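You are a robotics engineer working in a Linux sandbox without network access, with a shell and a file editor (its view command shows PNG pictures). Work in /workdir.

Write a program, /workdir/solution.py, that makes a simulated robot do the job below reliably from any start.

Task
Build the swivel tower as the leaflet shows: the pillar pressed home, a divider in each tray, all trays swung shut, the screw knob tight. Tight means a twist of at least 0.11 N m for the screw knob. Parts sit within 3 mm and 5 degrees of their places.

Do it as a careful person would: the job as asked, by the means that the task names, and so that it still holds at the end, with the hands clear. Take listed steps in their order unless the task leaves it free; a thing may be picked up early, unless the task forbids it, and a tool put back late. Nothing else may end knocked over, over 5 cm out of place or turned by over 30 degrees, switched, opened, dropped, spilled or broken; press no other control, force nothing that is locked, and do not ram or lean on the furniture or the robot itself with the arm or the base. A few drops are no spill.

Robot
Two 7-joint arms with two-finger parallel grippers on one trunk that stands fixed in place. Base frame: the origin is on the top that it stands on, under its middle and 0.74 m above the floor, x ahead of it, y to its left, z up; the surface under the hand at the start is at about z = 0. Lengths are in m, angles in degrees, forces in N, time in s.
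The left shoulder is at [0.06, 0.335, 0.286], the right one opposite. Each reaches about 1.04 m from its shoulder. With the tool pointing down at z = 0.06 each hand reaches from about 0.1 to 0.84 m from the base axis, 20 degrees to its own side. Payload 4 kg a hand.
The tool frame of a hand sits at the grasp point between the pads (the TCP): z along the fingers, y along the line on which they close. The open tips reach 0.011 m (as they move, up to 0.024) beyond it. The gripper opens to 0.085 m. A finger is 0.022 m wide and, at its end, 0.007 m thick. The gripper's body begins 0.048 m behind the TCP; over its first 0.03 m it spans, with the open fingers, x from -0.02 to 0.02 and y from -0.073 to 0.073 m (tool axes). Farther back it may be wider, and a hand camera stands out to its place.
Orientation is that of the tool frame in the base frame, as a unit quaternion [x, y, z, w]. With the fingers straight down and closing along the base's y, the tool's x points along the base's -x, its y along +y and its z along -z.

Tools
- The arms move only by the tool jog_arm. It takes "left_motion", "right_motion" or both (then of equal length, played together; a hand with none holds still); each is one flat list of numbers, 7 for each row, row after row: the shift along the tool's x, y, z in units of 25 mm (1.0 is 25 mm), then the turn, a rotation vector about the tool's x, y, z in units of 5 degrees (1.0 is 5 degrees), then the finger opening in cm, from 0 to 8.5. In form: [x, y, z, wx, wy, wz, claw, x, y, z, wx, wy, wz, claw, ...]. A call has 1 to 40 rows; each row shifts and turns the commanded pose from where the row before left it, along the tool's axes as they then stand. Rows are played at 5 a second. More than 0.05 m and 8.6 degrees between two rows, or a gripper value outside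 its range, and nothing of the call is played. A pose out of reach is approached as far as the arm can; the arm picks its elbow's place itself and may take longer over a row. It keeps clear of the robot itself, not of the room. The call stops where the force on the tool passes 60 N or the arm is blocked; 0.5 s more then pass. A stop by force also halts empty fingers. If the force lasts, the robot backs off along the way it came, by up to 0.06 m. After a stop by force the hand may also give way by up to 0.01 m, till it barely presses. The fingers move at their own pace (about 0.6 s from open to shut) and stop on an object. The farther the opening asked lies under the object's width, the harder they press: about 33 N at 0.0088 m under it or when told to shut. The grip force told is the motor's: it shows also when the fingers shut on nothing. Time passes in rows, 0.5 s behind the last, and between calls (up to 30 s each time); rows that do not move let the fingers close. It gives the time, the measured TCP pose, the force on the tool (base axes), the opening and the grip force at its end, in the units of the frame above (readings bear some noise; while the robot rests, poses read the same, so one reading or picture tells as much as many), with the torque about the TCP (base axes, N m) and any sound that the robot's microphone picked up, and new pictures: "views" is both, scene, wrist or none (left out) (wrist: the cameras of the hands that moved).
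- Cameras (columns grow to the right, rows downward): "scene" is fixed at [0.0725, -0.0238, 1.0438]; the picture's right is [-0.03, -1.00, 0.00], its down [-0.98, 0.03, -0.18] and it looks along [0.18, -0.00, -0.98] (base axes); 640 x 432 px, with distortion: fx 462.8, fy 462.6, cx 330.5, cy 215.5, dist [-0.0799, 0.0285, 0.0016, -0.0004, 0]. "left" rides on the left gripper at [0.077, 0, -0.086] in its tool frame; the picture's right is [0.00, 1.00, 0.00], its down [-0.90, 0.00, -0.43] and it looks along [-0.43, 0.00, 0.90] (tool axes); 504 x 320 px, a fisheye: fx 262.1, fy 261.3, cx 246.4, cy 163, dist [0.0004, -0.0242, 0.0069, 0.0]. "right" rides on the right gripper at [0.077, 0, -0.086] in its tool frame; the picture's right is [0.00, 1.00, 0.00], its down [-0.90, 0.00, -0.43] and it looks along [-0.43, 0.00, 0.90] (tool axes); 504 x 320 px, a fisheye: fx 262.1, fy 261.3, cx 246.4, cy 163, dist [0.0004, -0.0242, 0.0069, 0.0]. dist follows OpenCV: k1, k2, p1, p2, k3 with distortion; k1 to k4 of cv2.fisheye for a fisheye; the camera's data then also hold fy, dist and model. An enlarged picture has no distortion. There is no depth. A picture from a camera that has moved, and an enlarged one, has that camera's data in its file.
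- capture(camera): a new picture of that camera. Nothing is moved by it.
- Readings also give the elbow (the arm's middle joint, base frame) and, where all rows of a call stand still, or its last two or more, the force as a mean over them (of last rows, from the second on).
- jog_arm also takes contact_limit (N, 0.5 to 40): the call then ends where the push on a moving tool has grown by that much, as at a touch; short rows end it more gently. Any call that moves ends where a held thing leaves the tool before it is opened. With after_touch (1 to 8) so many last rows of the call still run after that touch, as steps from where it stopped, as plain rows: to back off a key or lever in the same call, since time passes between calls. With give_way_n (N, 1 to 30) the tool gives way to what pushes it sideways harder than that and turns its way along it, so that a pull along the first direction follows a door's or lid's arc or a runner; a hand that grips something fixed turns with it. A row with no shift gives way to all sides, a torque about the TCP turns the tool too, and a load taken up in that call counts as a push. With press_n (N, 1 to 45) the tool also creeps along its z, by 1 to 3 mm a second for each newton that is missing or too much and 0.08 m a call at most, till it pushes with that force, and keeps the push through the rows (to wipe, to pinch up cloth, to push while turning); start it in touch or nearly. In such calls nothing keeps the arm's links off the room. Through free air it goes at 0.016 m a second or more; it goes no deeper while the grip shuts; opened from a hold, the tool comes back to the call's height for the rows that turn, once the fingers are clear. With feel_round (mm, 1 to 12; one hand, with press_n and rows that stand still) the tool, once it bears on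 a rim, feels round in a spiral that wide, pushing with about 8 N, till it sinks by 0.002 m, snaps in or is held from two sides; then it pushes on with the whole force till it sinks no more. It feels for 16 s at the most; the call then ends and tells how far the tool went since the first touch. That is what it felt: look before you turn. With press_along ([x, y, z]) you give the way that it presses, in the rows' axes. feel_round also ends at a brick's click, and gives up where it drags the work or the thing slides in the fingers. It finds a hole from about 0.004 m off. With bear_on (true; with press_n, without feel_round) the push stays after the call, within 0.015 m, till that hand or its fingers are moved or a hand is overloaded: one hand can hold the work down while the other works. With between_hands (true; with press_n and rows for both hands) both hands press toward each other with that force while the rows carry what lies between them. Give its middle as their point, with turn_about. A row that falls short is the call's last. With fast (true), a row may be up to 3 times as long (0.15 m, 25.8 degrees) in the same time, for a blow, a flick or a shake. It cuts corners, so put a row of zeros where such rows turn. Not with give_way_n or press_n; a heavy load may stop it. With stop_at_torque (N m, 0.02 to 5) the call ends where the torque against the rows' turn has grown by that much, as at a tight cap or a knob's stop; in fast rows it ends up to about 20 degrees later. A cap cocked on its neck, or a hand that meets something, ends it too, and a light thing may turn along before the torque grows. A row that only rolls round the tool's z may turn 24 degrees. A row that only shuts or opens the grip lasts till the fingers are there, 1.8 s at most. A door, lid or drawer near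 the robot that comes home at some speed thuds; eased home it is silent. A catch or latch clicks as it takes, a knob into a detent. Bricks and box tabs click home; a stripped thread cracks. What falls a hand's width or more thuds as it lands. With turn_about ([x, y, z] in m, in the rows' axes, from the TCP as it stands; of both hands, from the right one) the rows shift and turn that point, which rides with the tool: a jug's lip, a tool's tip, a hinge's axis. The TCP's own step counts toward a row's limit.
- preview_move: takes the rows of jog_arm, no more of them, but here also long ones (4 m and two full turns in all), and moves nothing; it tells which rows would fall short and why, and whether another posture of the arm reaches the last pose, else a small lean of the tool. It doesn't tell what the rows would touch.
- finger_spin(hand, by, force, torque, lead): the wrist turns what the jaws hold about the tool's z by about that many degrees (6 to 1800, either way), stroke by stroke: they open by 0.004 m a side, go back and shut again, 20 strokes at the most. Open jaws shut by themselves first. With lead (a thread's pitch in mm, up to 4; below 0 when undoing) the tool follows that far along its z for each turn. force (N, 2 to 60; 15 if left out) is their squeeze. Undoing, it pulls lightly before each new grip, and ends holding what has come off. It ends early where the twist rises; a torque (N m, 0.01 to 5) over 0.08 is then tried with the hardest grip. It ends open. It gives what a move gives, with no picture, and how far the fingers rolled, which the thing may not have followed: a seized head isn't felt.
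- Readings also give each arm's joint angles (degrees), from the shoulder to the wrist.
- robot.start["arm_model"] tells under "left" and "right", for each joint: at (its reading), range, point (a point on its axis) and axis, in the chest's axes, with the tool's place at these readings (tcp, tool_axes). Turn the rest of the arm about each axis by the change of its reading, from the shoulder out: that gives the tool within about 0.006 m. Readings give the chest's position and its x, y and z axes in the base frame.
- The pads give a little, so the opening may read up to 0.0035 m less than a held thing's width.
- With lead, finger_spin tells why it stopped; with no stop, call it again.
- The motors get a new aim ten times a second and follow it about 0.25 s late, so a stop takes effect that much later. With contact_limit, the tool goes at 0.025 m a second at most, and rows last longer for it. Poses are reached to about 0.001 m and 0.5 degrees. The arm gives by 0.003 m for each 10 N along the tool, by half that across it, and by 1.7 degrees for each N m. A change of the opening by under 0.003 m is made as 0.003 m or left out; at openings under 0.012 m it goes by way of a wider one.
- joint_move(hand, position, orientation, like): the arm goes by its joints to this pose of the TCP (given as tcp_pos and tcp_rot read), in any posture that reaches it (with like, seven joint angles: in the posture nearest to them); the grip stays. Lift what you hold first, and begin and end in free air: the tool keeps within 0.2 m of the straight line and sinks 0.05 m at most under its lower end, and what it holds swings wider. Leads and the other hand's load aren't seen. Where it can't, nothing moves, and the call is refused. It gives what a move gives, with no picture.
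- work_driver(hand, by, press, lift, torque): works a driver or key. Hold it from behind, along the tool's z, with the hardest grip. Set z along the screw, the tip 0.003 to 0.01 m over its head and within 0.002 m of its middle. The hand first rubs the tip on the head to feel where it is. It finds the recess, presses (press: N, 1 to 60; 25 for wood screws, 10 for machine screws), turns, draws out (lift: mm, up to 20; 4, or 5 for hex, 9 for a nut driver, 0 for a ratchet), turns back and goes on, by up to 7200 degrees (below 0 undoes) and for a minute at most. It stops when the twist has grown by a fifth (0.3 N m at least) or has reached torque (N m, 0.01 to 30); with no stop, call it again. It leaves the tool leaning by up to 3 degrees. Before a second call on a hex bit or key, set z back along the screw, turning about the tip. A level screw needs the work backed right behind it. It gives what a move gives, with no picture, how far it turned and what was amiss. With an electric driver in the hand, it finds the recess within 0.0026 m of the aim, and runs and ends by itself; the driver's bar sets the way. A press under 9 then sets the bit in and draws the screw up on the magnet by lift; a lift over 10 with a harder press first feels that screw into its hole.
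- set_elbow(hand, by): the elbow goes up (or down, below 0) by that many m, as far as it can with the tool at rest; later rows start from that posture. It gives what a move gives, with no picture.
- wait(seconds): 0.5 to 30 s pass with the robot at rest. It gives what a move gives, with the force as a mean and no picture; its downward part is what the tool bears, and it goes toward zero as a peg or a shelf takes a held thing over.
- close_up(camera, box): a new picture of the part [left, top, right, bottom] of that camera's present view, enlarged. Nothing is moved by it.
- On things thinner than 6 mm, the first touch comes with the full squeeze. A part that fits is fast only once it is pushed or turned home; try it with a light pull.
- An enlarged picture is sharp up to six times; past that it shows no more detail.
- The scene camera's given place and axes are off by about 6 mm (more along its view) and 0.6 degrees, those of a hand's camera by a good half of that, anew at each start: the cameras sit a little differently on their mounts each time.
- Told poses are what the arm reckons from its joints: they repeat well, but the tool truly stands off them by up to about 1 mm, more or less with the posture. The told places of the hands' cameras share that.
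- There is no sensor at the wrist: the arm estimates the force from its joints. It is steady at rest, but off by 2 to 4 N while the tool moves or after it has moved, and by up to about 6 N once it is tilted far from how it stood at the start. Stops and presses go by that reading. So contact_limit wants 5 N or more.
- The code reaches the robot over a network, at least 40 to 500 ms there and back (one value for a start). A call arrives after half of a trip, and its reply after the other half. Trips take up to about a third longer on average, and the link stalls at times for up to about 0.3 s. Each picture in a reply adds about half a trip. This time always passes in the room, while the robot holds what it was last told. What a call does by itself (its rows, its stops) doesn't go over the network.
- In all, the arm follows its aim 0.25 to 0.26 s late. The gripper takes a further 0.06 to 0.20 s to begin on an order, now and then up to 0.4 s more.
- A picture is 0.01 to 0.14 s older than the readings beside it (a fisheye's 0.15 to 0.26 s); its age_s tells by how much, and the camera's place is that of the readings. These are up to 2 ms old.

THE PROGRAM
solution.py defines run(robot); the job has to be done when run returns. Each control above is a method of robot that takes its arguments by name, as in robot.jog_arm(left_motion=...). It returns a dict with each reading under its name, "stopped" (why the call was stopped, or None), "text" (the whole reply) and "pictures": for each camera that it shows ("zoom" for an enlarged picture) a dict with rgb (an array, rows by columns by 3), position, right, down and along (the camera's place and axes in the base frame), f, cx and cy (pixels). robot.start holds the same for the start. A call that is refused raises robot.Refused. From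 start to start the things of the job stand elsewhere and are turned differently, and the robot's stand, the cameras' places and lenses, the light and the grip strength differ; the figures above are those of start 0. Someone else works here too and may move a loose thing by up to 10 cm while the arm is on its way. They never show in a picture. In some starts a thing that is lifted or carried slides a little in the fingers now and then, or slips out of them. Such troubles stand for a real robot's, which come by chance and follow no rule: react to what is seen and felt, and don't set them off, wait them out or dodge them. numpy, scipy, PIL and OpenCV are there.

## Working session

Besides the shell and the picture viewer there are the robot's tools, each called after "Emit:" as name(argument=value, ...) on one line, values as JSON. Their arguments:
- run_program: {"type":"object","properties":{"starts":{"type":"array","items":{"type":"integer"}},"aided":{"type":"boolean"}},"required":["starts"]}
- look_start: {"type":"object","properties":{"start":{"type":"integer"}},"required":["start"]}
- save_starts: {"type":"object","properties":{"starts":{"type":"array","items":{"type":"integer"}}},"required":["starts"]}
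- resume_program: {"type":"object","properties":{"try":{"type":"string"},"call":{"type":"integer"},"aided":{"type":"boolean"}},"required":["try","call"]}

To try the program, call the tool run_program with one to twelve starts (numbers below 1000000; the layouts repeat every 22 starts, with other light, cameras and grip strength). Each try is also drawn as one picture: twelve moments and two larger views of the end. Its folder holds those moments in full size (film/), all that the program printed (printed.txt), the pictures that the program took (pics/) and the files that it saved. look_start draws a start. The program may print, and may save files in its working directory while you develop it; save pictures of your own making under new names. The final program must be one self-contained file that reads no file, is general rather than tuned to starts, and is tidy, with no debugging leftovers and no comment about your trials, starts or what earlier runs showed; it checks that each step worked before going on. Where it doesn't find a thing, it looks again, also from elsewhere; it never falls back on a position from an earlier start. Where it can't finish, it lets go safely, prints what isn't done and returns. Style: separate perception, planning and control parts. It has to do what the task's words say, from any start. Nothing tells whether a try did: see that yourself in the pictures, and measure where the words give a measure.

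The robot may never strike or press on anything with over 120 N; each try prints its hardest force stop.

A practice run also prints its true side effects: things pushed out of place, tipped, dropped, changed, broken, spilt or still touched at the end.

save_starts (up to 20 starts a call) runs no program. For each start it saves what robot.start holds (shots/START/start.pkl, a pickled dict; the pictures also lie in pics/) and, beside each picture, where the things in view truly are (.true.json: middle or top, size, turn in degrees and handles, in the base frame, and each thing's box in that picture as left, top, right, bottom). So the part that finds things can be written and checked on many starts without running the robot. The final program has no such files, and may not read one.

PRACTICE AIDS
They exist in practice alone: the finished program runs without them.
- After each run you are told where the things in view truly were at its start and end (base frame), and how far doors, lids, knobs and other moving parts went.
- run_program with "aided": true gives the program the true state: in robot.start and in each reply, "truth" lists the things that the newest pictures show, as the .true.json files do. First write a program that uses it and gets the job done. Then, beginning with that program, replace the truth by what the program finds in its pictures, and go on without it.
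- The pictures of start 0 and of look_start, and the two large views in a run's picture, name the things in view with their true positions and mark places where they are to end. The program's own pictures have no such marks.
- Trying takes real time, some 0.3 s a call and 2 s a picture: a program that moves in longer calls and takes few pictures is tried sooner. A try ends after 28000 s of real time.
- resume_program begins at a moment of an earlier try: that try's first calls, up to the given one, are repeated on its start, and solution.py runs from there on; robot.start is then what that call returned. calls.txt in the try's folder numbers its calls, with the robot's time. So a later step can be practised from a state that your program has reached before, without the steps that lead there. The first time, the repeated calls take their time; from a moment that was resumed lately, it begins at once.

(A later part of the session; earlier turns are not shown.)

View /workdir/dev/v.png

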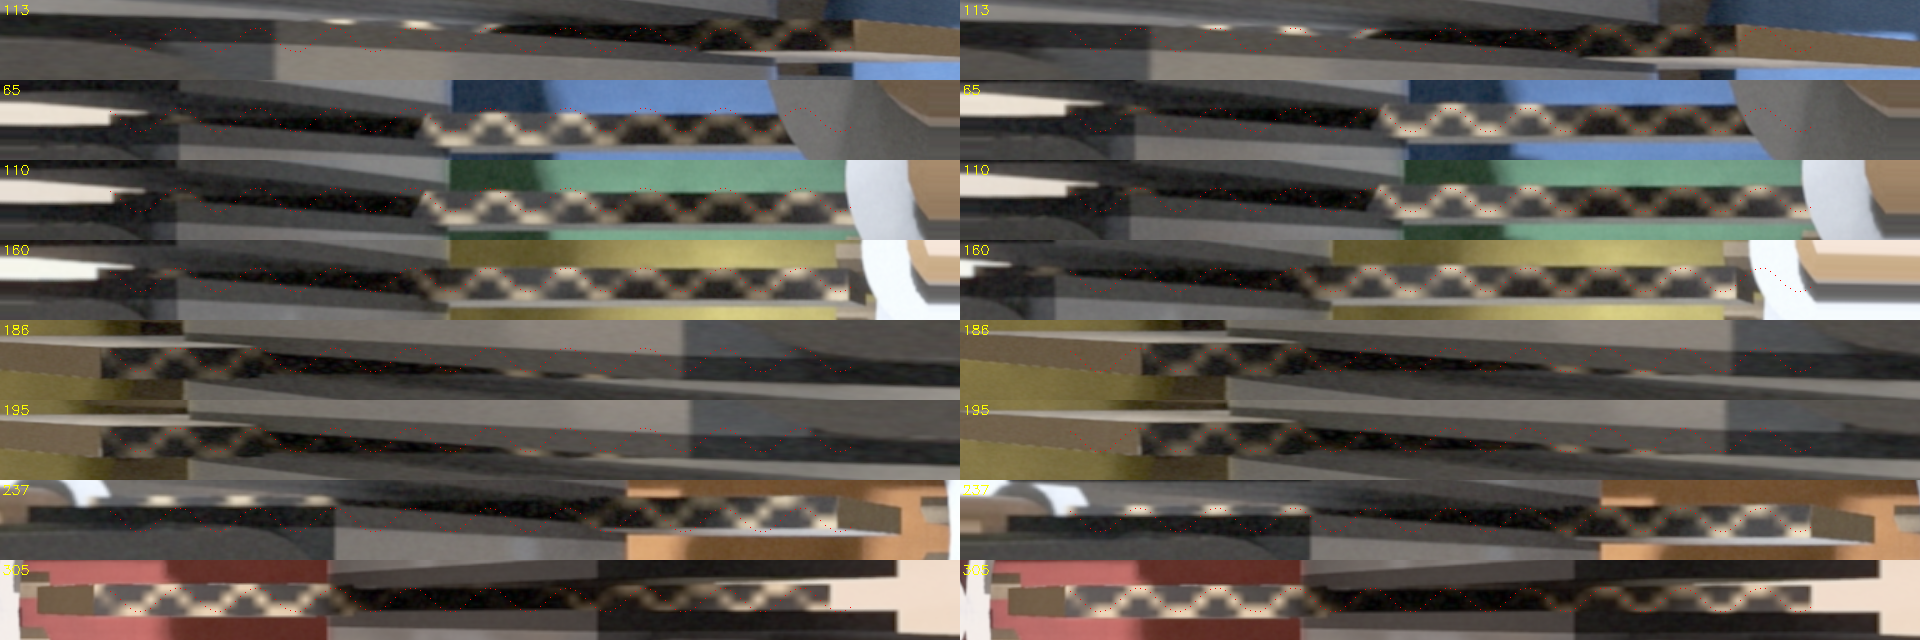

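```bash
cd /workdir; wc -l src/*; grep -n "def fit_in_hand\|def fit_divider\|def flute_contrast" -r src; cat dev/hd.py; cat dev/hd3.py
```

```text
    27 src/00_head.py
   157 src/10_geometry.py
   287 src/20_shapes.py
   920 src/30_perception.py
   760 src/40_planning.py
   169 src/50_control.py
   703 src/60_job.py
  3023 total
src/30_perception.py:303:def flute_contrast(divider, view, solids, steps):
src/30_perception.py:827:def fit_divider(body, view, solids, span):
src/30_perception.py:841:def fit_in_hand(body, view):
from util import *; import glob
def data():
    out=[]
    for f in sorted(glob.glob('/workdir/dev/data/hand/*.pkl')): out+=pickle.load(open(f,'rb'))
    return out
def view_of(d):
    return View(dict(d['pic'],rgb=cv2.imdecode(d['pic']['rgb'],cv2.IMREAD_COLOR)),Mount(d['mount']))
def kind_of(d):
    g=d['grip']; lean=round(180-tilt_of(g)); cam=place(g,(0.077,0,-0.086)); 
    # camera's x in the part's frame, and the pads' x, signed so that camera is at +
    s=np.sign(g[0,0]); return lean, round(s*cam[0]*1000)
def dev(d,pose):
    """off from the planned grip, at the pivot"""
    planned=d['tool']@inv(d['grip']); piv=d['grip']@shift(z=finger_reach(d['width'])-5*MM)
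    s=step_between(planned@piv,pose@piv); return np.array([s[0]/MM,s[1]/MM,s[2]/MM,np.degrees(s[4])])
if __name__=='__main__':
    D=[d for d in data() if d['fitting']]; import collections
    G=collections.defaultdict(list)
    for d in D: G[kind_of(d)].append(d)
    for k in sorted(G):
        A=[d for d in G[k] if d['caller']=='align' and d['failures']==0]; T=[d for d in G[k] if d['caller']=='has_tipped']
        E=np.array([dev(d,d['after']) for d in A if d['after'] is not None])
        print(k,len(A),'none',sum(d['after'] is None for d in A),'median',np.median(E,0).round(1),'mad',np.median(abs(E-np.median(E,0)),0).round(1),'| tipped none',sum(d['after'] is None for d in T),'of',len(T))
        for d in A:
            if d['after'] is not None:
                e=dev(d,d['after'])
                if abs(e[0])>2.2 or abs(e[2])>1.5 or abs(e[3])>2: print('    ',d['run'],d['n'],e.round(1))
        for d in T:
            t=d['after'] is not None and tilt_of(inv(d['before'])@d['after'])
            if d['after'] is None or t>2: print('    T',d['run'],d['n'],t)
from hd import *; from hd2 import draw; import core
ENDS=Shape([line((x,-1.5,z),(x,1.5,z),spacing=0.5) for x in(-37,37) for z in(2,20)],[box((-37,37),(-1.5,1.5),(2,20))])
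def fit2(body,view,solids,span,w):
    start, coarse = body.frame, np.array([1, 0.6, 1, 1, 2, 0.8])
    likely = in_metres((3, 6, 1.5, 1, 1.5, 3))
    for span, ticks in ((span, coarse), (np.minimum(span, coarse), coarse / 4)):
        axes = [np.linspace(-s, s, 2 * int(np.ceil(s / tick)) + 1) for s, tick in zip(span, ticks)]
        steps = in_metres(list(itertools.product(*axes)))
        contrast = flute_contrast(body, view, solids, steps)
        ends=sum(t.votes(steps,ticks[0]*MM/2)/18 for t in traces_of(Body(ENDS,body.pose,body.pivot),[view],solids))
        far = np.log1p(((steps + step_between(start, body.frame)) / likely) ** 2).sum(1)
        best = np.argmax((contrast + w*ends+ 0.01) * (1 - 0.05 * far))
        body.step(steps[best])
    return contrast[best], (ends+0*contrast)[best]
def run(d,w,slit,start=None):
    v=view_of(d); piv=inv(d['before'])@d['tool']@shift(z=finger_reach(d['width'])-5*MM)
    b=Body(DIVIDER,d['before'] if start is None else start,piv)
    S=[s.moved(d['tool']) for s in finger_solids(slit*MM)] if slit else []
    r=fit2(b,v,S,(6,2.4,4,0,10,0),w); return b.pose,r
if __name__=='__main__':
    D=[d for d in data() if d['fitting'] and d['caller']=='align' and d['failures']==0]
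    rng=np.random.default_rng(0); P=[nudge(in_metres((rng.uniform(-4,4),rng.uniform(-1,1),rng.uniform(-2,2),0,rng.uniform(-5,5),0))) for d in D]
    for w,slit in eval(sys.argv[1]):
        E=[];C=[];F=[]
        for d,p in zip(D,P):
            pose,r=run(d,w,slit); E.append(dev(d,pose)); C.append(r)
            piv=inv(d['before'])@d['tool']@shift(z=finger_reach(d['width'])-5*MM)
            pose2,r=run(d,w,slit,d['before']@piv@p@inv(piv)); F.append(dev(d,pose2)-E[-1])
        E,C,F=map(np.array,(E,C,F)); far=np.array([kind_of(d)[1]>100 for d in D])
        print(w,slit,'rms short',np.sqrt((E[far]**2).mean(0)).round(2),'long',np.sqrt((E[~far]**2).mean(0)).round(2),'min contrast',np.sort(C[:,0])[:4].round(2),'ends',np.median(C[far,1]).round(2),np.median(C[~far,1]).round(2),
              '| perturbed: x>1.5',(abs(F[far,0])>1.5).sum(),(abs(F[~far,0])>1.5).sum(),'rms',np.sqrt((F**2).mean(0)).round(2))
        print('   ',[(d['run'][-2:],d['n'],e.round(1).tolist()) for d,e in zip(D,E) if abs(e[0])>2.3 or abs(e[2])>1.9 or abs(e[3])>2])
```

```bash
cd /workdir; cat src/00_head.py src/10_geometry.py src/20_shapes.py
```

```text
"""Builds the swivel tower: pillar, five trays with a divider each, lid and screw knob.

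The file has five parts: geometry, the shapes of the parts and of the hand, perception
(outlines fitted to pictures), planning (grips and arm routes), control (the robot's calls),
and then the job that ties them together.  Lengths are in metres and angles in degrees.
"""
import colorsys
import contextlib
import functools
import itertools
import operator
from dataclasses import dataclass, field, replace

import cv2
import numpy as np
from scipy.spatial.distance import cdist
from scipy.spatial.transform import Rotation

MM = 0.001


class Trouble(Exception):
    """A step did not work; the message says how."""


class Defeat(Exception):
    """The job cannot be finished; the message says why."""


# ======================================================================================
# Geometry
# ======================================================================================

inv = np.linalg.inv
norm = np.linalg.norm


def shift(x=0.0, y=0.0, z=0.0):
    pose = np.eye(4)
    pose[:3, 3] = x, y, z
    return pose


def turn(vector):
    """The pose of a rotation vector given in radians."""
    pose = np.eye(4)
    pose[:3, :3] = cv2.Rodrigues(np.array(vector, float))[0]
    return pose


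def turn_x(angle):
    return turn([np.radians(angle), 0, 0])


def turn_y(angle):
    return turn([0, np.radians(angle), 0])


def turn_z(angle):
    return turn([0, 0, np.radians(angle)])


def rotation_vector(pose):
    return Rotation.from_matrix(pose[:3, :3]).as_rotvec()


def nudge(step):
    """The pose of a small step: three shifts and a rotation vector."""
    return shift(*step[:3]) @ turn(step[3:])


def step_between(start, end):
    change = inv(start) @ end
    return np.r_[change[:3, 3], rotation_vector(change)]


def place(pose, points):
    return np.asarray(points, float) @ pose[:3, :3].T + pose[:3, 3]


def yaw_of(pose):
    return np.degrees(np.arctan2(pose[1, 0], pose[0, 0]))


def tilt_of(pose):
    return np.degrees(np.arccos(np.clip(pose[2, 2], -1, 1)))


def wrap(angle):
    return (angle + 180) % 360 - 180


def apart(a, b):
    """The level distance between two poses."""
    return norm(a[:2, 3] - b[:2, 3])


def levelled(pose, height=0.0):
    """The pose without its tilt, at a given height."""
    return shift(*pose[:2, 3], height) @ turn_z(yaw_of(pose))


def unit(vectors):
    return vectors / (norm(vectors, axis=-1, keepdims=True) + 1e-12)


DOWN = turn_y(180)


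@dataclass
class Solid:
    """A box, or a cylinder or tube along its own z, round the origin of `pose`."""
    pose: np.ndarray
    half: np.ndarray
    round: bool = False
    bore: float = 0.0

    def moved(self, pose):
        return Solid(pose @ self.pose, self.half, self.round, self.bore)

    def local(self, points):
        return (points - self.pose[:3, 3]) @ self.pose[:3, :3]

    def distance(self, points):
        """Signed distances of points from the surface."""
        p = self.local(points)
        out = abs(p) - self.half
        if self.round:
            radius = np.hypot(p[..., 0], p[..., 1])
            aside = np.maximum(radius - self.half[0], self.bore - radius if self.bore else -1)
            out = np.stack([aside, out[..., 2]], -1)
        return norm(np.maximum(out, 0), axis=-1) + np.minimum(out.max(-1), 0)

    def hides(self, eye, points, depth=1.5 * MM):
        """Whether the sight line to each point runs through more than `depth` of the solid."""
        start = self.local(eye)
        ray = self.local(points) - start + 1e-12
        low, high = (-self.half - start) / ray, (self.half - start) / ray
        enter = np.maximum(np.minimum(low, high).max(-1), 0)
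        leave = np.minimum(np.maximum(low, high).min(-1), 1)

        def within(radius):
            a, b = (ray[..., :2] ** 2).sum(-1), ray[..., :2] @ start[:2]
            root = np.sqrt(np.maximum(b * b - a * (start[:2] @ start[:2] - radius ** 2), 0))
            return np.clip((root - b) / a, enter, leave) - np.clip((-root - b) / a, enter, leave)

        share = within(self.half[0]) if self.round else leave - enter
        if self.bore:
            share -= within(self.bore)
        return share * norm(ray, axis=-1) > depth

    def surface(self, spacing):
        """Points spread over the surface."""
        ticks = [np.linspace(-1, 1, int(np.ceil(2 * h / spacing)) + 1) for h in self.half]
        grid = np.stack(np.meshgrid(*ticks), -1).reshape(-1, 3)
        grid = grid[abs(grid).max(1) == 1]
        if self.round:
            grid[:, :2] = unit(grid[:, :2]) * abs(grid[:, :2]).max(1, keepdims=True)
        return place(self.pose, grid * self.half)


def box(x, y, z):
    """A box from its three spans in millimetres."""
    spans = np.array([x, y, z], float) * MM
    return Solid(shift(*spans.mean(1)), abs(spans[:, 1] - spans[:, 0]) / 2)


def cylinder(radius, z, at=(0, 0), bore=0):
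    """An upright cylinder or tube, in millimetres."""
    half = np.array([radius, radius, abs(z[1] - z[0]) / 2]) * MM
    return Solid(shift(at[0] * MM, at[1] * MM, np.mean(z) * MM), half, True, bore * MM)


def bar(start, end, width, thickness):
    """A box between two (y, z) points that is `width` wide along x, in millimetres."""
    start, end = np.array(start, float), np.array(end, float)
    angle = np.degrees(np.arctan2(*(end - start)[::-1]))
    half = np.array([width, norm(end - start), thickness]) / 2 * MM
    return Solid(shift(0, *(start + end) / 2 * MM) @ turn_x(angle), half)


def clearance(points, solids):
    """The least distance between points and solids."""
    return min((solid.distance(points).min() for solid in solids), default=1.0)


# ======================================================================================
# Shapes of the parts and of the hand (in millimetres)
#
# Foot, trays, dividers and lid share one frame: the origin is under the middle of a tray,
# y points to the rod and -x to the pillar.
# ======================================================================================

ROD_AT, PEG_AT = (0, 52), (-49.5, 0)
ROD, PEG = shift(0, ROD_AT[1] * MM), shift(PEG_AT[0] * MM)
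FOOT_TOP, TRAY_HEIGHT, TRAY_FLOOR = 15 * MM, 24 * MM, 3 * MM
ROD_SHOULDER, STUD_TOP, PEG_TOP, STAND_TOP = 140 * MM, 152 * MM, 29 * MM, 4 * MM
LID_SEAT, THREAD_START, THREAD_END, THREAD_PITCH = 135.5 * MM, 149.3 * MM, 143.3 * MM, MM
TRAY_HUES = {"blue tray": 220, "green tray": 135, "yellow tray": 47, "orange tray": 23,
             "red tray": 1}


def swung(angle, height=0.0):
    """The pose in the tower of a tray that is swung open by an angle."""
    return shift(z=height) @ ROD @ turn_z(angle) @ inv(ROD)


def arc(radius, z, at=(0, 0), span=(0, 360), white=0, spacing=4):
    """Edge samples (point, direction, white) along a level circle.

    `white` is 1 where the inner side is the whiter one, -1 for the outer side, 0 if unknown.
    """
    length = np.radians(span[1] - span[0])
    count = max(int(np.ceil(length * radius / spacing)), int(np.ceil(length * 2.5)))
    angle = np.radians(span[0]) + (np.arange(count) + 0.5) * length / count
    c, s, one = np.cos(angle), np.sin(angle), np.ones(count)
    points = np.stack([at[0] + radius * c, at[1] + radius * s, z * one], 1) * MM
    return np.c_[points, -s, c, 0 * one, white * one]


def line(start, end, white=0, spacing=4):
    """Edge samples along a line; `white` is 1 where its left side is the whiter one."""
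    start, end = np.array(start, float), np.array(end, float)
    count = int(np.ceil(norm(end - start) / spacing))
    points = start + ((np.arange(count) + 0.5) / count)[:, None] * (end - start)
    return np.c_[points * MM, np.tile(np.r_[unit(end - start), white], (count, 1))]


def polygon(corners, white=0, spacing=4):
    return np.vstack([line(*ends, white, spacing) for ends in zip(corners, corners[1:])])


def rectangle(width, length, z, at=(0, 0), corner=0, white=0):
    """Edge samples round a level rectangle with rounded corners."""
    x, y = width / 2 - corner, length / 2 - corner
    centres = np.array([(x, y), (-x, y), (-x, -y), (x, -y)]) + at
    edges = []
    for k, out in enumerate(np.array([(0, 1), (-1, 0), (0, -1), (1, 0)]) * corner):
        edges.append(line([*centres[k] + out, z], [*centres[(k + 1) % 4] + out, z], white))
        if corner:
            edges.append(arc(corner, z, centres[k], (90 * k, 90 * k + 90), white))
    return np.vstack(edges)


@dataclass
class Post:
    """A bare upright cylinder, which shows as two lines."""
    radius: float
    span: tuple
    at: tuple = (0, 0)
    spacing: float = 4

    def samples(self, eye):
        toward = eye[:2] / MM - self.at
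        lean = np.arccos(self.radius / max(norm(toward), self.radius))
        angles = np.arctan2(toward[1], toward[0]) + np.array([lean, -lean])
        sides = np.array(self.at) + self.radius * np.c_[np.cos(angles), np.sin(angles)]
        return np.vstack([line([*side, self.span[0]], [*side, self.span[1]], 0, self.spacing)
                          for side in sides])


@dataclass
class Cap:
    """A short upright cylinder with rounded edges, which shows as one closed curve."""
    radius: float
    span: tuple
    rounding: float

    def samples(self, eye):
        ring = arc(self.radius - self.rounding, np.mean(self.span), spacing=1.5)
        points, out = ring[:, :3], unit(ring[:, :3] * [1, 1, 0])
        sight = unit(eye - points)
        normal = unit(out * sight[:, 2:] - np.outer((out * sight).sum(1), [0, 0, 1]))
        normal *= np.sign(sight[:, 2:])
        rise = np.sign(normal[:, 2]) * (np.ptp(self.span) / 2 - self.rounding)
        points = points + (np.outer(rise, [0, 0, 1]) + normal * self.rounding) * MM
        return np.c_[points, np.cross(sight, normal), ring[:, 6]]


class Dome(Cap):
    """The upper edge of a cap alone."""

    def samples(self, eye):
        samples = super().samples(eye)
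        return samples[samples[:, 2] > np.mean(self.span) * MM]


@dataclass(eq=False)
class Shape:
    """What a part looks like and the room that it takes."""
    edges: list                                  # sharp edges, as arrays of samples
    solids: list
    curved: list = field(default_factory=list)   # posts, caps and pieces

    def samples(self, eye):
        """All edge samples as seen from `eye`, a point in the shape's frame."""
        return np.vstack([*self.edges, *(surface.samples(eye) for surface in self.curved)])

    def marks(self):
        """The shape less its first outline, the round middle that matches at any turn."""
        return Shape(self.edges[1:], self.solids, self.curved)

    def skin(self):
        """A few points that span the shape."""
        return np.vstack([solid.surface(0.025) for solid in self.solids])

    def middle(self):
        skin = self.skin()
        return shift(*(skin.min(0) + skin.max(0)) / 2)

    def extended(self, edges=(), curved=()):
        return Shape([*self.edges, *edges], self.solids, [*self.curved, *curved])


@dataclass
class Piece:
    """The outline of a shape that sits at a pose within another shape."""
    shape: Shape
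    pose: np.ndarray

    def samples(self, eye):
        samples = self.shape.samples(place(inv(self.pose), eye))
        return np.c_[place(self.pose, samples[:, :3]), samples[:, 3:6] @ self.pose[:3, :3].T,
                     samples[:, 6]]


FOOT_MIDDLE = (-6.5, 8.5)
FOOT_OUTLINE = rectangle(124, 126, 15, FOOT_MIDDLE, corner=14.5)
FOOT = Shape(
    [FOOT_OUTLINE, arc(2, 152, ROD_AT, spacing=1.5), arc(3.2, 29, PEG_AT, spacing=2)],
    [box((-68.5, 55.5), (-54.5, 71.5), (0, 15)), cylinder(5, (15, 140), ROD_AT),
     cylinder(3, (140, 151), ROD_AT), cylinder(4, (15, 28), PEG_AT)],
    [Post(5, (18, 137), ROD_AT), Post(3, (142, 150), ROD_AT), Post(4.3, (16, 26), PEG_AT)])

TRAY_RIM = np.vstack([arc(41, 24, span=(105, 435), white=1), arc(37.8, 24, white=-1)])
TRAY_SLEEVE = np.vstack([arc(9.55, 24, ROD_AT, (-50, 230), white=1, spacing=2),
                         arc(5.4, 24, ROD_AT, white=-1, spacing=2)])
HANDLE = Piece(Shape([arc(4.6, 43, spacing=1.5), arc(4.6, 46.7, spacing=1.5)], [],
                     [Post(4.6, (43.3, 46.4), spacing=0.8)]), shift(z=12 * MM) @ turn_x(90))
RIM = Shape([TRAY_RIM], [])
TRAY = Shape([TRAY_RIM, TRAY_SLEEVE],
             [cylinder(41, (0, 24), bore=37.7), cylinder(41, (0, 3)),
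              cylinder(9.5, (0, 24), ROD_AT), cylinder(4.5, (41, 48.5)).moved(HANDLE.pose)],
             [HANDLE])


CREST_AT, CREST_PITCH, CREST_COUNT = 0.94, 3.885, 19    # the middle crest of a divider's flute


def flute(x):
    """How far the wave of corrugated card lies from the middle of a divider's top edge."""
    return -1.2 * np.cos(np.pi * (x - CREST_AT) / CREST_PITCH)


DIVIDER = Shape([rectangle(74, 3, 20)], [box((-37, 37), (-1.5, 1.5), (0, 20))])

SLOT_LINES = np.vstack([line((-37, y, 28), (37, y, 28)) for y in range(-52, 53, 26)])
SLOTS = [shift(0, y * MM, 8 * MM) for y in range(52, -53, -26)]
RACK = Shape([rectangle(90, 128, 14, white=1)], [box((-45, 45), (-64, 64), (0, 14))])

BOARD_AT = shift(68.5 * MM, 40 * MM)    # where the leaflet usually stands, seen from the stand
BOARD = Shape([polygon([(0, -210, 0), (0, 210, 0), (134, 210, 265), (134, -210, 265),
                        (0, -210, 0)], spacing=6)], [])

STAND_OUTLINE = rectangle(40, 40, 4)
STAND = Shape([STAND_OUTLINE], [box((-20, 20), (-20, 20), (0, 4)), cylinder(4, (4, 18))])

PILLAR = Shape(
    [arc(8, 120.5, spacing=2), arc(2.6, 129, spacing=2), arc(8, 0.3, spacing=1.5)],
    [cylinder(8, (0, 120.5)), cylinder(4, (120.5, 128))],
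    [Post(8, (2, 119)), Post(4, (121, 126))])


def lid_ears(z):
    return [arc(12.5, z, ROD_AT, (-5, 185), spacing=2), arc(5.4, z, ROD_AT, spacing=2),
            arc(11, z, PEG_AT, (85, 275), spacing=2), arc(4.6, z, PEG_AT, spacing=2)]


LID_DISC = np.vstack([arc(42, 7, span=(112, 157)), arc(42, 7, span=(203, 428))])
LID = Shape([LID_DISC, *lid_ears(7), arc(8.6, 24)],
            [cylinder(42, (0, 7)), cylinder(12.5, (3, 7), ROD_AT), cylinder(11, (3, 7), PEG_AT),
             cylinder(8.5, (7, 24))])

KNOB = Shape([], [cylinder(13, (10, 19)), cylinder(9, (0, 21))], [Cap(14, (6.5, 21), 3)])


@dataclass
class Looks:
    """How a part looks from any side."""
    shape: Shape
    patches: np.ndarray    # samples just under the surfaces that have the part's colour
    spin: float            # the least turn about its z that leaves it the same
    twins: tuple = ()      # other poses in which it looks nearly the same
    voids: tuple = ()      # samples of where its straight edges must have ended


class Face:
    """The outline of that white face of a divider which is turned toward the eye."""

    def samples(self, eye):
        side = np.copysign(1, eye[1])
        corners = (37, 20), (-37, 20), (-37, 2), (-35, 0), (35, 0), (37, 2), (37, 20)
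        return polygon([(x, 1.5 * side, z) for x, z in corners], -side, 2)


LOOKS = {
    PILLAR: Looks(PILLAR.extended([arc(4, 120.5, spacing=2)]),
                  np.vstack([*(arc(7.7, z) for z in range(20, 101, 20)), arc(6, 0.2), arc(6, 120.3)]), 0,
                  [shift(z=120.5 * MM) @ turn_x(180)]),
    TRAY: Looks(TRAY.extended([arc(41, 0, span=(105, 435)), arc(5.4, 0, ROD_AT, spacing=2),
                               arc(9.5, 0, ROD_AT, (-50, 230), spacing=2)],
                              [Post(41, (0, 24)), Post(9.5, (0, 24), ROD_AT)]),
                np.vstack([arc(18, 2.7, spacing=1), arc(18, 0.3, spacing=1), arc(40.7, 12)]), 360,
                [turn_z(angle) for angle in range(20, 360, 20)]),
    DIVIDER: Looks(Shape([], DIVIDER.solids, [Face()]),
                   np.vstack([line((-30, y, 10), (30, y, 10)) for y in (1.1, -1.1)]), 180,
                   [shift(z=20 * MM) @ turn_y(180)],
                   [line((42 * end, 0, z), (54 * end, 0, z)) for end in (1, -1) for z in (0, 20)]),
    LID: Looks(LID.extended([arc(42, 0), *lid_ears(3)], [Post(8.5, (8, 23))]),
               np.vstack([arc(26, 6.8), arc(26, 0.2)]), 360),
    KNOB: Looks(Shape([arc(9, 0, spacing=1.5), arc(14, 8, spacing=1.5)],
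                      [cylinder(13.5, (8, 19.5)), cylinder(11.3, (5.8, 21)), cylinder(9, (0, 6))],
                      [Dome(14, (8, 21), 3), Post(14, (8.5, 17.5), spacing=1.5),
                       Post(9, (0.5, 3.5), spacing=1.5)]),
                np.vstack([arc(13.2, 14), arc(9, 20.8), arc(7, 0.2)]), 0,
                [shift(z=10.5 * MM) @ turn_z(yaw) @ turn_y(tilt) @ shift(z=-10.5 * MM)
                 for tilt, count in ((45, 8), (90, 12), (135, 8), (180, 1))
                 for yaw in np.arange(count) * 360 / count])}


def finger_reach(gap):
    """How far the finger tips stand beyond the TCP at an opening."""
    return (np.sqrt(57.15 ** 2 - (gap / MM / 2 - 5.5) ** 2) - 33.2) * MM


def pad_outline(gap):
    """The edges of both pads that the hand's camera sees, in the tool frame."""
    tip, edges = finger_reach(gap) / MM - 0.4, []
    for inner, outer in np.outer((1, -1), gap / MM / 2 + np.array([0, 8.3])):
        corners = [(-10.1, inner, tip - 35.1), (-10.1, inner, tip), (9.3, inner, tip),
                   (9.3, outer, tip), (9.3, outer, tip - 35.1), (9.3, inner, tip - 35.1)]
        edges.append(polygon(corners, spacing=1.5))
    return Shape(edges, [])


def finger_solids(gap):
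    """The parts of both fingers that go down round a thing, in the tool frame."""
    inner, tip = gap / MM / 2, finger_reach(gap) / MM
    return [box((-11, 11), (side * inner, side * (inner + thickness)), span)
            for side in (1, -1)
            for thickness, span in ((6.5, (tip - 7, tip)), (12.5, (tip - 44, tip - 7)))]


def hand_solids(gap):
    """The gripper behind its fingers, with the camera and the wrist, in the tool frame."""
    inner, tip = gap / MM / 2, finger_reach(gap) / MM
    knuckle = 57 + 10 * gap / 0.085
    solids = [box((-30, 30), (-42, 42), (-105, -68)), cylinder(40, (-290, -105)),
              box((-57, -31), (-17, 17), (-125, -87)), box((62, 100), (-14, 14), (-120, -93)),
              box((30, 82), (-48, 48), (-176, -140))]
    for side in (1, -1):
        joint = (side * (inner + 8), tip - 44)
        solids += [bar(joint, (side * 13, -78), 39, 12),
                   bar((side * (inner + 14), tip - 40), (side * knuckle, -62), 27, 14),
                   bar((side * (knuckle + 4), -58), (side * 32, -92), 27, 16)]
    return solids


def hand_at(pose, gap):
    """The solids of a whole hand."""
    return [solid.moved(pose) for solid in hand_solids(gap) + finger_solids(gap)]
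```

```bash
cd /workdir; sed -n 1,470p src/30_perception.py
```

```text
# ======================================================================================
# Perception
# ======================================================================================

SCORE, NOTHING = operator.itemgetter(0), (0, None)    # for pairs of a score and a thing


@dataclass(eq=False)
class Body:
    """A shape at a pose; fits move it along and about the axes of `pivot`, a pose within it."""
    shape: Shape
    pose: np.ndarray
    pivot: np.ndarray = field(default_factory=shift)

    @property
    def frame(self):
        return self.pose @ self.pivot

    def step(self, change):
        self.pose = self.frame @ nudge(change) @ inv(self.pivot)

    def solids(self):
        return [solid.moved(self.pose) for solid in self.shape.solids]

    def skin(self):
        return place(self.pose, self.shape.skin())


def assembly(shown, hidden=()):
    """One shape made of several bodies; the hidden ones add no outlines."""
    return Shape([], [solid for body in (*shown, *hidden) for solid in body.solids()],
                 [Piece(body.shape, body.pose) for body in shown])


@dataclass(eq=False)
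class Mount:
    """How a camera truly sits against its told place, and how well that is known."""
    error: np.ndarray = field(default_factory=shift)
    weight: np.ndarray = field(
        default_factory=lambda: np.diag(in_metres([3.5] * 3 + [0.35] * 3) ** -2.0))

    def pin(self, point, off):
        """Notes that a known point, given in the camera's frame, is seen `off` from its place."""
        self.error = self.error @ shift(*-off)
        lever = np.c_[np.eye(3), np.cross(np.eye(3), point).T]
        self.weight = self.weight + lever.T @ lever / (0.15 * MM) ** 2


def told_pose(picture):
    """The pose of the camera that took a picture: x to the right, y down, z along the view."""
    pose = shift(*picture["position"])
    pose[:3, :3] = Rotation.from_matrix(
        np.array([picture[axis] for axis in ("right", "down", "along")]).T).as_matrix()
    return pose


class Camera:
    """The lens of a picture at a told pose; the hand hides things, but for the camera's housing."""

    def __init__(self, picture, told, mount, hand):
        self.picture, self.told, self.mount = picture, told, mount
        self.cover = [solid for solid in hand if solid.distance(told[:3, 3]) > 0.015]
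        self.size = np.array(picture["rgb"].shape[1::-1])
        self.fisheye = picture.get("model") == "fisheye"    # its centre counts from a pixel's corner
        self.centre = np.array([picture["cx"], picture["cy"]]) - 0.5 * self.fisheye

    @property
    def pose(self):
        return self.told @ self.mount.error

    def project(self, points):
        """The pixels of points, and whether they lie in the picture."""
        picture, pose = self.picture, self.pose
        p = (points - pose[:3, 3]) @ pose[:3, :3]
        flat = p[..., :2] / np.maximum(p[..., 2:], 1e-3)
        square = (flat ** 2).sum(-1, keepdims=True) + 1e-12
        if self.fisheye:
            angle = np.arctan(np.sqrt(square))
            bend = np.polyval([*picture["dist"][::-1], 1], angle ** 2)
            flat = flat * angle * bend / np.sqrt(square)
        focal = [picture["f"], picture.get("fy", picture["f"])]
        pixels = flat * focal + self.centre
        inside = (pixels > 2).all(-1) & (pixels < self.size - 3).all(-1) & (square[..., 0] < 3.2)
        return pixels, inside

    def visible(self, points, solids=()):
        seen, eye = self.project(points)[1], self.pose[:3, 3]
        for solid in [*self.cover, *solids]:
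            seen &= ~solid.hides(eye, points)
        return seen


class View(Camera):
    """A camera with the picture that it took."""

    def __init__(self, picture, mount, hand=()):
        super().__init__(picture, told_pose(picture), mount, hand)
        rgb = cv2.GaussianBlur(picture["rgb"].astype(np.float32), (0, 0), 0.6)
        self.colours = np.dstack([rgb, rgb.min(2)])

    def read(self, pixels):
        """Red, green, blue and whiteness at a two-dimensional array of pixels."""
        return cv2.remap(self.colours, pixels.astype(np.float32), None, cv2.INTER_LINEAR,
                         borderMode=cv2.BORDER_REPLICATE)

    def colour(self, points, solids=()):
        """The median colour of the points in sight, or None if there are too few."""
        seen = self.visible(points, solids)
        if seen.sum() < 8:
            return None
        return np.median(self.read(self.project(points[seen])[0][None])[0, :, :3], axis=0)


class EdgeTrace:
    """The edges that a view shows across the visible samples of a body's outline."""
    STEP = 0.5

    def __init__(self, body, view, solids):
        self.view, self.body = view, body
        eye = place(inv(body.pose), view.pose[:3, 3])
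        samples = body.shape.samples(eye)
        points = place(body.pose, samples[:, :3])
        seen = view.visible(points, [*solids, *body.solids()])
        along = samples[:, 3:6] @ body.pose[:3, :3].T
        pixels = view.project(points)[0]
        slope = np.stack([view.project(points + 1e-5 * axis)[0] - pixels
                          for axis in np.eye(3)], -1) / 1e-5
        tangent = np.einsum("nij,nj->ni", slope, along)
        seen &= norm(tangent, axis=1) > 0.2 * norm(slope[:, 0], axis=1)
        self.total, self.count = len(samples), int(seen.sum())
        self.local, self.white = samples[seen, :3], samples[seen, 6]
        self.points, self.pixels, self.tangent = points[seen], pixels[seen], unit(tangent[seen])
        self.normal = self.tangent[:, ::-1] * [-1, 1]
        self.pull = np.einsum("ni,nij->nj", self.normal, slope[seen])

    def response(self, pose):
        """How far each edge moves, in pixels, per step of whatever has that pose."""
        pull = self.pull @ pose[:3, :3]
        return np.c_[pull, np.cross(place(inv(pose), self.points), pull)]

    def scan(self, reach):
        """Finds the edges within `reach` pixels: their offsets and strengths."""
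        ticks = np.arange(-np.ceil(reach / self.STEP) - 3, np.ceil(reach / self.STEP) + 4)
        across = self.pixels[:, None] + (ticks * self.STEP)[:, None] * self.normal[:, None]
        left, middle, right = (self.view.read(across + side * self.tangent[:, None])
                               for side in (-1, 0, 1))
        colour = (left + middle + right) / 3
        rise = colour[:, 2:] - colour[:, :-2]
        slant = norm((right - left)[:, 1:-1, :3], axis=2) / 2 / np.sqrt(3)
        size = np.where(self.white[:, None] == 0, norm(rise[..., :3], axis=2) / np.sqrt(3),
                        np.maximum(rise[..., 3] * -self.white[:, None], 0))
        before, peak, after = size[:, :-2], size[:, 1:-1], size[:, 2:]
        contrast = peak / (colour[:, 2:-2, :3].mean(2) + 25)
        strength = contrast ** 2 / (contrast ** 2 + 0.05 ** 2)
        strength *= peak ** 2 / (peak ** 2 + (2 * slant[:, 1:-1]) ** 2 + 1e-6)
        self.strength = np.where((peak > before) & (peak >= after), strength, 0)
        bend = np.minimum(before - 2 * peak + after, -1e-6)
        self.offset = (ticks[2:-2] + np.clip((before - after) / (2 * bend), -1, 1)) * self.STEP

    def nearest(self, blur):
        """For each sample, the offset and the weight of the likeliest edge."""
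        weight = self.strength * np.exp(-0.5 * (self.offset / blur[:, None]) ** 2)
        best = np.arange(self.count), weight.argmax(1)
        return self.offset[best], weight[best]

    def blur(self, doubt):
        """A doubt in metres as pixels."""
        return np.hypot(norm(self.pull, axis=1) * doubt, 0.6)

    def backing(self):
        """How well an edge bears out each sample, and whether the sample lies in white glare."""
        blur = self.blur(0.4 * MM)
        self.scan(2 * blur.max())
        across = self.pixels + np.multiply.outer((-2, 0, 2), self.normal * blur[:, None])
        return self.nearest(blur)[1], self.view.read(across)[..., 3].min(0) > 230

    def votes(self, steps, doubt):
        """The support of the edges for each of some small steps of the body."""
        moves = self.response(self.body.frame) @ steps.T
        self.scan(min(abs(moves).max(), 80) + 1)
        sigma = np.median(self.blur(doubt)) / self.STEP
        spread = cv2.GaussianBlur(self.strength.astype(np.float32), (2 * int(3 * sigma) + 1, 1),
                                  sigma) * sigma * np.sqrt(2 * np.pi)
        width = spread.shape[1]
        index = np.clip(np.rint(moves / self.STEP).astype(int) + width // 2, 0, width - 1)
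        return np.take_along_axis(np.minimum(spread, 1), index, 1).sum(0)


def traces_of(body, views, solids):
    traces = (EdgeTrace(body, view, solids) for view in views)
    return [trace for trace in traces if trace.count >= 6]


def in_metres(six):
    """Three lengths in millimetres and three angles in degrees as metres and radians."""
    return np.array(six, float) * np.repeat([MM, np.pi / 180], 3)


def search(body, views, span, solids=(), ticks=15):
    """Moves a body to the best place on a grid of steps within `span` (mm and degrees)."""
    span = in_metres(span)
    axes = [np.linspace(-s, s, ticks) if s else [0] for s in span]
    steps = np.array(list(itertools.product(*axes)))
    doubt = max(span[:3].max(), 0.04 * span[3:].max()) / (ticks - 1)
    traces = traces_of(body, views, solids)
    if traces:
        votes = sum(trace.votes(steps, doubt) for trace in traces)
        votes *= 1 - 0.03 * ((steps / np.maximum(span, 1e-9)) ** 2).sum(1)
        body.step(steps[votes.argmax()])


def refine(bodies, views, freedom, solids=(), mounts=(), doubts=(1.0, 0.6, 0.4, 0.25)):
    """Fits bodies to the edges next to their outlines, and with them the given mounts.

    `freedom` tells how far a body may be off along and about its axes (mm and degrees).
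    """
    size = 6 * (len(bodies) + len(mounts))
    stiffness = np.diag(np.maximum(in_metres(freedom), 1e-7) ** -2.0)
    starts = [body.frame for body in bodies] + [mount.error for mount in mounts]
    priors = [stiffness] * len(bodies) + [mount.weight for mount in mounts]
    for doubt in doubts:
        matrix, vector = np.zeros((size, size)), np.zeros(size)
        now = [body.frame for body in bodies] + [mount.error for mount in mounts]
        for k, prior in enumerate(priors):
            matrix[6 * k:6 * k + 6, 6 * k:6 * k + 6] = prior
            vector[6 * k:6 * k + 6] = prior @ step_between(now[k], starts[k])
        for k, body in enumerate(bodies):
            others = [s for other in bodies if other is not body for s in other.solids()]
            for trace in traces_of(body, views, [*solids, *others]):
                blur = trace.blur(doubt * MM)
                trace.scan(2.5 * blur.max())
                offset, weight = trace.nearest(blur)
                rows = np.zeros((trace.count, size))
                rows[:, 6 * k:6 * k + 6] = trace.response(body.frame)
                if trace.view.mount in mounts:
                    m = 6 * (len(bodies) + mounts.index(trace.view.mount))
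                    rows[:, m:m + 6] = -trace.response(trace.view.pose)
                weight = weight / trace.blur(0.3 * MM) ** 2
                matrix += rows.T @ (rows * weight[:, None])
                vector += rows.T @ (offset * weight)
        step = np.linalg.solve(matrix, vector).reshape(-1, 6)
        for body, change in zip(bodies, step):
            body.step(change)
        for mount, change in zip(mounts, step[len(bodies):]):
            mount.error = mount.error @ nudge(change)


def support(body, view, solids=()):
    """The share of a body's visible outline that lies on edges, and the share that is visible.

    Glare washes out the edges of pale things, so it counts little against them.
    """
    trace = EdgeTrace(body, view, solids)
    if trace.count < 6:
        return 0.0, 0.0
    backing, glare = trace.backing()
    return np.average(backing, weights=1 - 0.75 * glare), trace.count / trace.total


def agreement(body, views, solids=(), least_seen=0.4):
    """The mean support of the three best views that show enough of a body."""
    found = [support(body, view, solids) for view in views]
    shares = [share for share, seen in found if seen > least_seen]
    return np.mean(sorted(shares)[-3:]) if shares else 0.0


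def hue_of(body, views, samples, solids=()):
    """The hue and the saturation at some samples of a body; None for both if none are in sight."""
    colours = [view.colour(place(body.pose, samples[:, :3]), solids) for view in views]
    colours = [colour / (colour.max() + 10) for colour in colours if colour is not None]
    if not colours:
        return None, None
    hue, saturation, _ = colorsys.rgb_to_hsv(*np.median(colours, axis=0))
    return 360 * hue, saturation


def has_colour(name, hue, saturation):
    """Whether a colour suits the named part."""
    if hue is None:
        return False
    if name in TRAY_HUES:
        nearest = min(TRAY_HUES, key=lambda tray: abs(wrap(TRAY_HUES[tray] - hue)))
        return saturation > 0.2 and name == nearest
    if name == "lid":
        return 15 < hue < 50
    if name == "knob":
        return 0.1 < saturation < 0.75 and abs(wrap(hue - 5)) < 24
    return saturation < (0.15 if 20 < hue < 55 else 0.3)    # white rather than wood


def flute_shades(x, view, moved):
    """How much lighter a divider's wave is than the hollow beside it, at some places along it.

    `moved` takes points from the divider's frame to where they are to be read.
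    """
    light, dark = (view.read(view.project(moved(np.c_[x, side * flute(x), 20 + 0 * x] * MM))[0])
                   [..., :3].mean(2) for side in (1, -1))
    return (light - dark) / (light + dark + 10)


def flute_contrast(divider, view, solids, steps):
    """For each small step of a divider, how plainly its flute shows and ends where it should."""
    def moved(points):
        points = place(inv(divider.pivot), points)
        return place(divider.frame, points + steps[:, None, :3] + np.cross(steps[:, None, 3:], points))

    x = np.arange(-44.5, 45)
    x = x[(abs(flute(x)) > 0.6) & (abs(abs(x) - 37) > 1.2)]
    x = x[view.visible(place(divider.pose, np.c_[x, flute(x), 20 + 0 * x] * MM), solids)]
    if (abs(x) < 37).sum() < 12:
        return np.zeros(len(steps))
    contrast = flute_shades(x, view, moved)
    beyond = sum(np.maximum(contrast[:, side * x > 37].sum(1), 0) for side in (1, -1))
    return (contrast[:, abs(x) < 37].sum(1) - beyond) / (abs(x) < 37).sum()


def count_crests(dividers, views):
    """Moves a divider, as fitted to each view, along its flute till the flute's ends match.

    A flute that is moved by one crest looks the same on a divider that is turned round.
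    """
    crests = CREST_AT + CREST_PITCH * np.arange(-4 - CREST_COUNT // 2, 5 + CREST_COUNT // 2)
    contrast = sum(flute_shades(crests + off, view, lambda points: place(divider.pose, [points]))[0]
                   for divider, view in zip(dividers, views) for off in (-0.5, 0, 0.5))
    count = np.convolve(contrast, np.ones(CREST_COUNT), "valid").argmax() - 4
    for divider in dividers:
        divider.pose = (divider.pose @ shift((CREST_AT + count * CREST_PITCH) * MM)
                        @ turn_z(180 * count) @ shift(-CREST_AT * MM))


def summits(scores, width, count):
    """The rows and columns of the highest scores that have none higher next to them."""
    tops = np.argwhere(scores == cv2.dilate(scores, np.ones((width, width))))
    return tops[np.argsort(-scores[tuple(tops.T)])[:count]]


def best_of(found, least):
    """Of some pairs of a score and a thing, the best thing, unless it scores less than `least`."""
    score, thing = max(found, key=SCORE, default=NOTHING)
    return thing if score >= least else None


class Plan:
    """The directions of the edges that some views show, laid out on a level plane."""
    CELL = 2 * MM

    def __init__(self, views, height, region, solids=()):
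        self.corner, far = np.array(region, float)
        coarse = np.ceil((far - self.corner) / (4 * self.CELL)).astype(int)
        x, y = (self.corner[k] + (4 * np.arange(coarse[k]) + 1.5) * self.CELL for k in (0, 1))
        points = np.dstack([*np.meshgrid(x, y), np.full(coarse[::-1], height)])
        total, self.field = 1e-3, 0
        for view in views:
            pixels = view.project(points)[0]
            detail = np.minimum(*(norm(np.gradient(pixels, axis=k), axis=2) for k in (0, 1))) / 4
            weight = view.visible(points, solids) * np.minimum(detail, 1.3) ** 3
            weight = cv2.resize(cv2.erode(weight, None), None, fx=4, fy=4)[..., None]
            colour = view.read(cv2.resize(pixels, None, fx=4, fy=4))[..., :3]
            colour = cv2.GaussianBlur(np.log(colour + 20), (0, 0), 0.6)
            dx, dy = (cv2.Sobel(colour, -1, *order, scale=0.125) for order in ((1, 0), (0, 1)))
            xx, yy, xy = (cv2.transform(product, np.ones((1, 3)) / 3)
                          for product in (dx * dx, dy * dy, dx * dy))
            self.field += weight * np.dstack([yy - xx, -2 * xy]) / (xx + yy + 0.03 ** 2)[..., None]
            total += weight
        self.field = (self.field / total).astype(np.float32)

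    def template(self, outline, yaw):
        """The cells of a turned outline and the directions expected there."""
        cells = np.rint(place(turn_z(yaw), outline[:, :3])[:, :2] / self.CELL).astype(int)
        x, y = place(turn_z(yaw), outline[:, 3:6]).T[:2]
        return cells, np.c_[x * x - y * y, 2 * x * y] / len(outline)

    def match(self, outline, yaw):
        """How well a turned outline fits at each cell."""
        cells, directions = self.template(outline, yaw)
        half = abs(cells).max()
        kernel = np.zeros((2 * half + 1, 2 * half + 1, 2), np.float32)
        np.add.at(kernel, (cells[:, 1] + half, cells[:, 0] + half), directions)
        return sum(cv2.filter2D(self.field[..., k], -1, kernel[..., k],
                                borderType=cv2.BORDER_CONSTANT) for k in (0, 1))

    def peaks(self, outline, yaws, count):
        """The poses at which an outline fits best, the best first."""
        scores = np.array([self.match(outline, yaw) for yaw in yaws])
        return [shift(*self.corner + np.array([x, y]) * self.CELL)
                @ turn_z(yaws[scores[:, y, x].argmax()])
                for y, x in summits(scores.max(0), 15, count) if scores[:, y, x].max() > 0.15]

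    def heading(self, outline, pose):
        """The pose, turned on the spot to where an outline fits best."""
        centre = np.rint((pose[:2, 3] - self.corner) / self.CELL).astype(int)

        def score(yaw):
            cells, directions = self.template(outline, yaw)
            column, row = np.clip(cells + centre, 0, np.array(self.field.shape[1::-1]) - 1).T
            return (self.field[row, column] * directions).sum()

        return shift(*pose[:3, 3]) @ turn_z(max(range(0, 360, 3), key=score))


class Finder:
    """Finds the parts that stand on the table, within a region that some views show."""

    def __init__(self, views, region, solids=()):
        self.views, self.region, self.solids, self.plans = views, region, list(solids), {}

    def plan(self, height):
        if height not in self.plans:
            self.plans[height] = Plan(self.views, height * MM, self.region, self.solids)
        return self.plans[height]

    def settle(self, shape, pose, turning=4):
        """A body fitted on the table near a pose, and how well the views agree with it."""
        body = Body(shape, pose)
        views = sorted((view for view in self.views if view.visible(pose[None, :3, 3]).all()),
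                       key=lambda view: norm(view.pose[:3, 3] - pose[:3, 3])
                       / view.picture["f"])[:4] or self.views
        search(body, views, (3, 3, 0, 0, 0, turning), self.solids, ticks=7)
        refine([body], views, (3, 3, 0, 0, 0, turning), self.solids, doubts=(0.8, 0.5, 0.3))
        return agreement(body, views, self.solids, 0.25), body

    def rims(self):
        return [Body(RIM, pose) for pose in self.plan(24).peaks(TRAY_RIM, [0], 5)]

    def find(self, name):
        """A thing by its name, or None."""
        if name in TRAY_HUES:
            return best_of([(score, body) for score, body in self.trays
                            if has_colour(name, *hue_of(body, self.views, arc(18, 3)))], 0.33)
        return {"foot": self.foot, "rack": self.rack, "pillar": self.pillar, "lid": self.lid,
                "knob": self.knob}[name]()

    def trays(self):
        """What may be trays, each with its score."""
        plan = self.plan(24)
        return [self.settle(TRAY, plan.heading(TRAY_SLEEVE, pose))
                for pose in plan.peaks(TRAY_RIM, [0], 9)]

    def lid(self):
        plan = self.plan(6)
        found = [self.settle(LID, plan.heading(np.vstack(LID.edges[:-1]), pose))
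                 for pose in plan.peaks(arc(42, 7), [0], 9)]
        return best_of([(score, body) for score, body in found
                        if has_colour("lid", *hue_of(body, self.views, arc(26, 7)))], 0.55)

    def foot(self, shapes=(FOOT,), guesses=()):
        """The foot in one of some shapes, wherever its outline shows or at a guessed pose."""
        square = rectangle(125, 125, 15, corner=14.5)
        poses = [pose @ turn_z(quarter) @ shift(*-np.array(FOOT_MIDDLE) * MM)
                 for pose in self.plan(15).peaks(square, range(0, 90, 5), 6)
                 for quarter in range(0, 360, 90)]
        return best_of([self.settle(shape, pose)
                        for shape in shapes for pose in (*poses, *guesses)], 0.38)

    def rack(self):
        """The rack with its dividers; as it half matches a slot away, it is tried all along."""
        _, rack = max((self.settle(RACK, pose)
                       for pose in self.plan(28).peaks(SLOT_LINES, range(0, 180, 6), 4)),
                      key=SCORE, default=NOTHING)
        full = assembly([Body(RACK, shift()), *(Body(DIVIDER, slot) for slot in SLOTS)])
        rack = rack and best_of([self.settle(full, rack.pose @ shift(y=y * MM), 2)
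                                 for y in range(-78, 79, 6)], 0.3)
        return rack and Body(RACK, rack.pose)

    def pillar(self):
        """The pillar on its stand; the pose is that of the stand."""
        shape = assembly([Body(STAND, shift()), Body(PILLAR, shift(z=STAND_TOP))])
```

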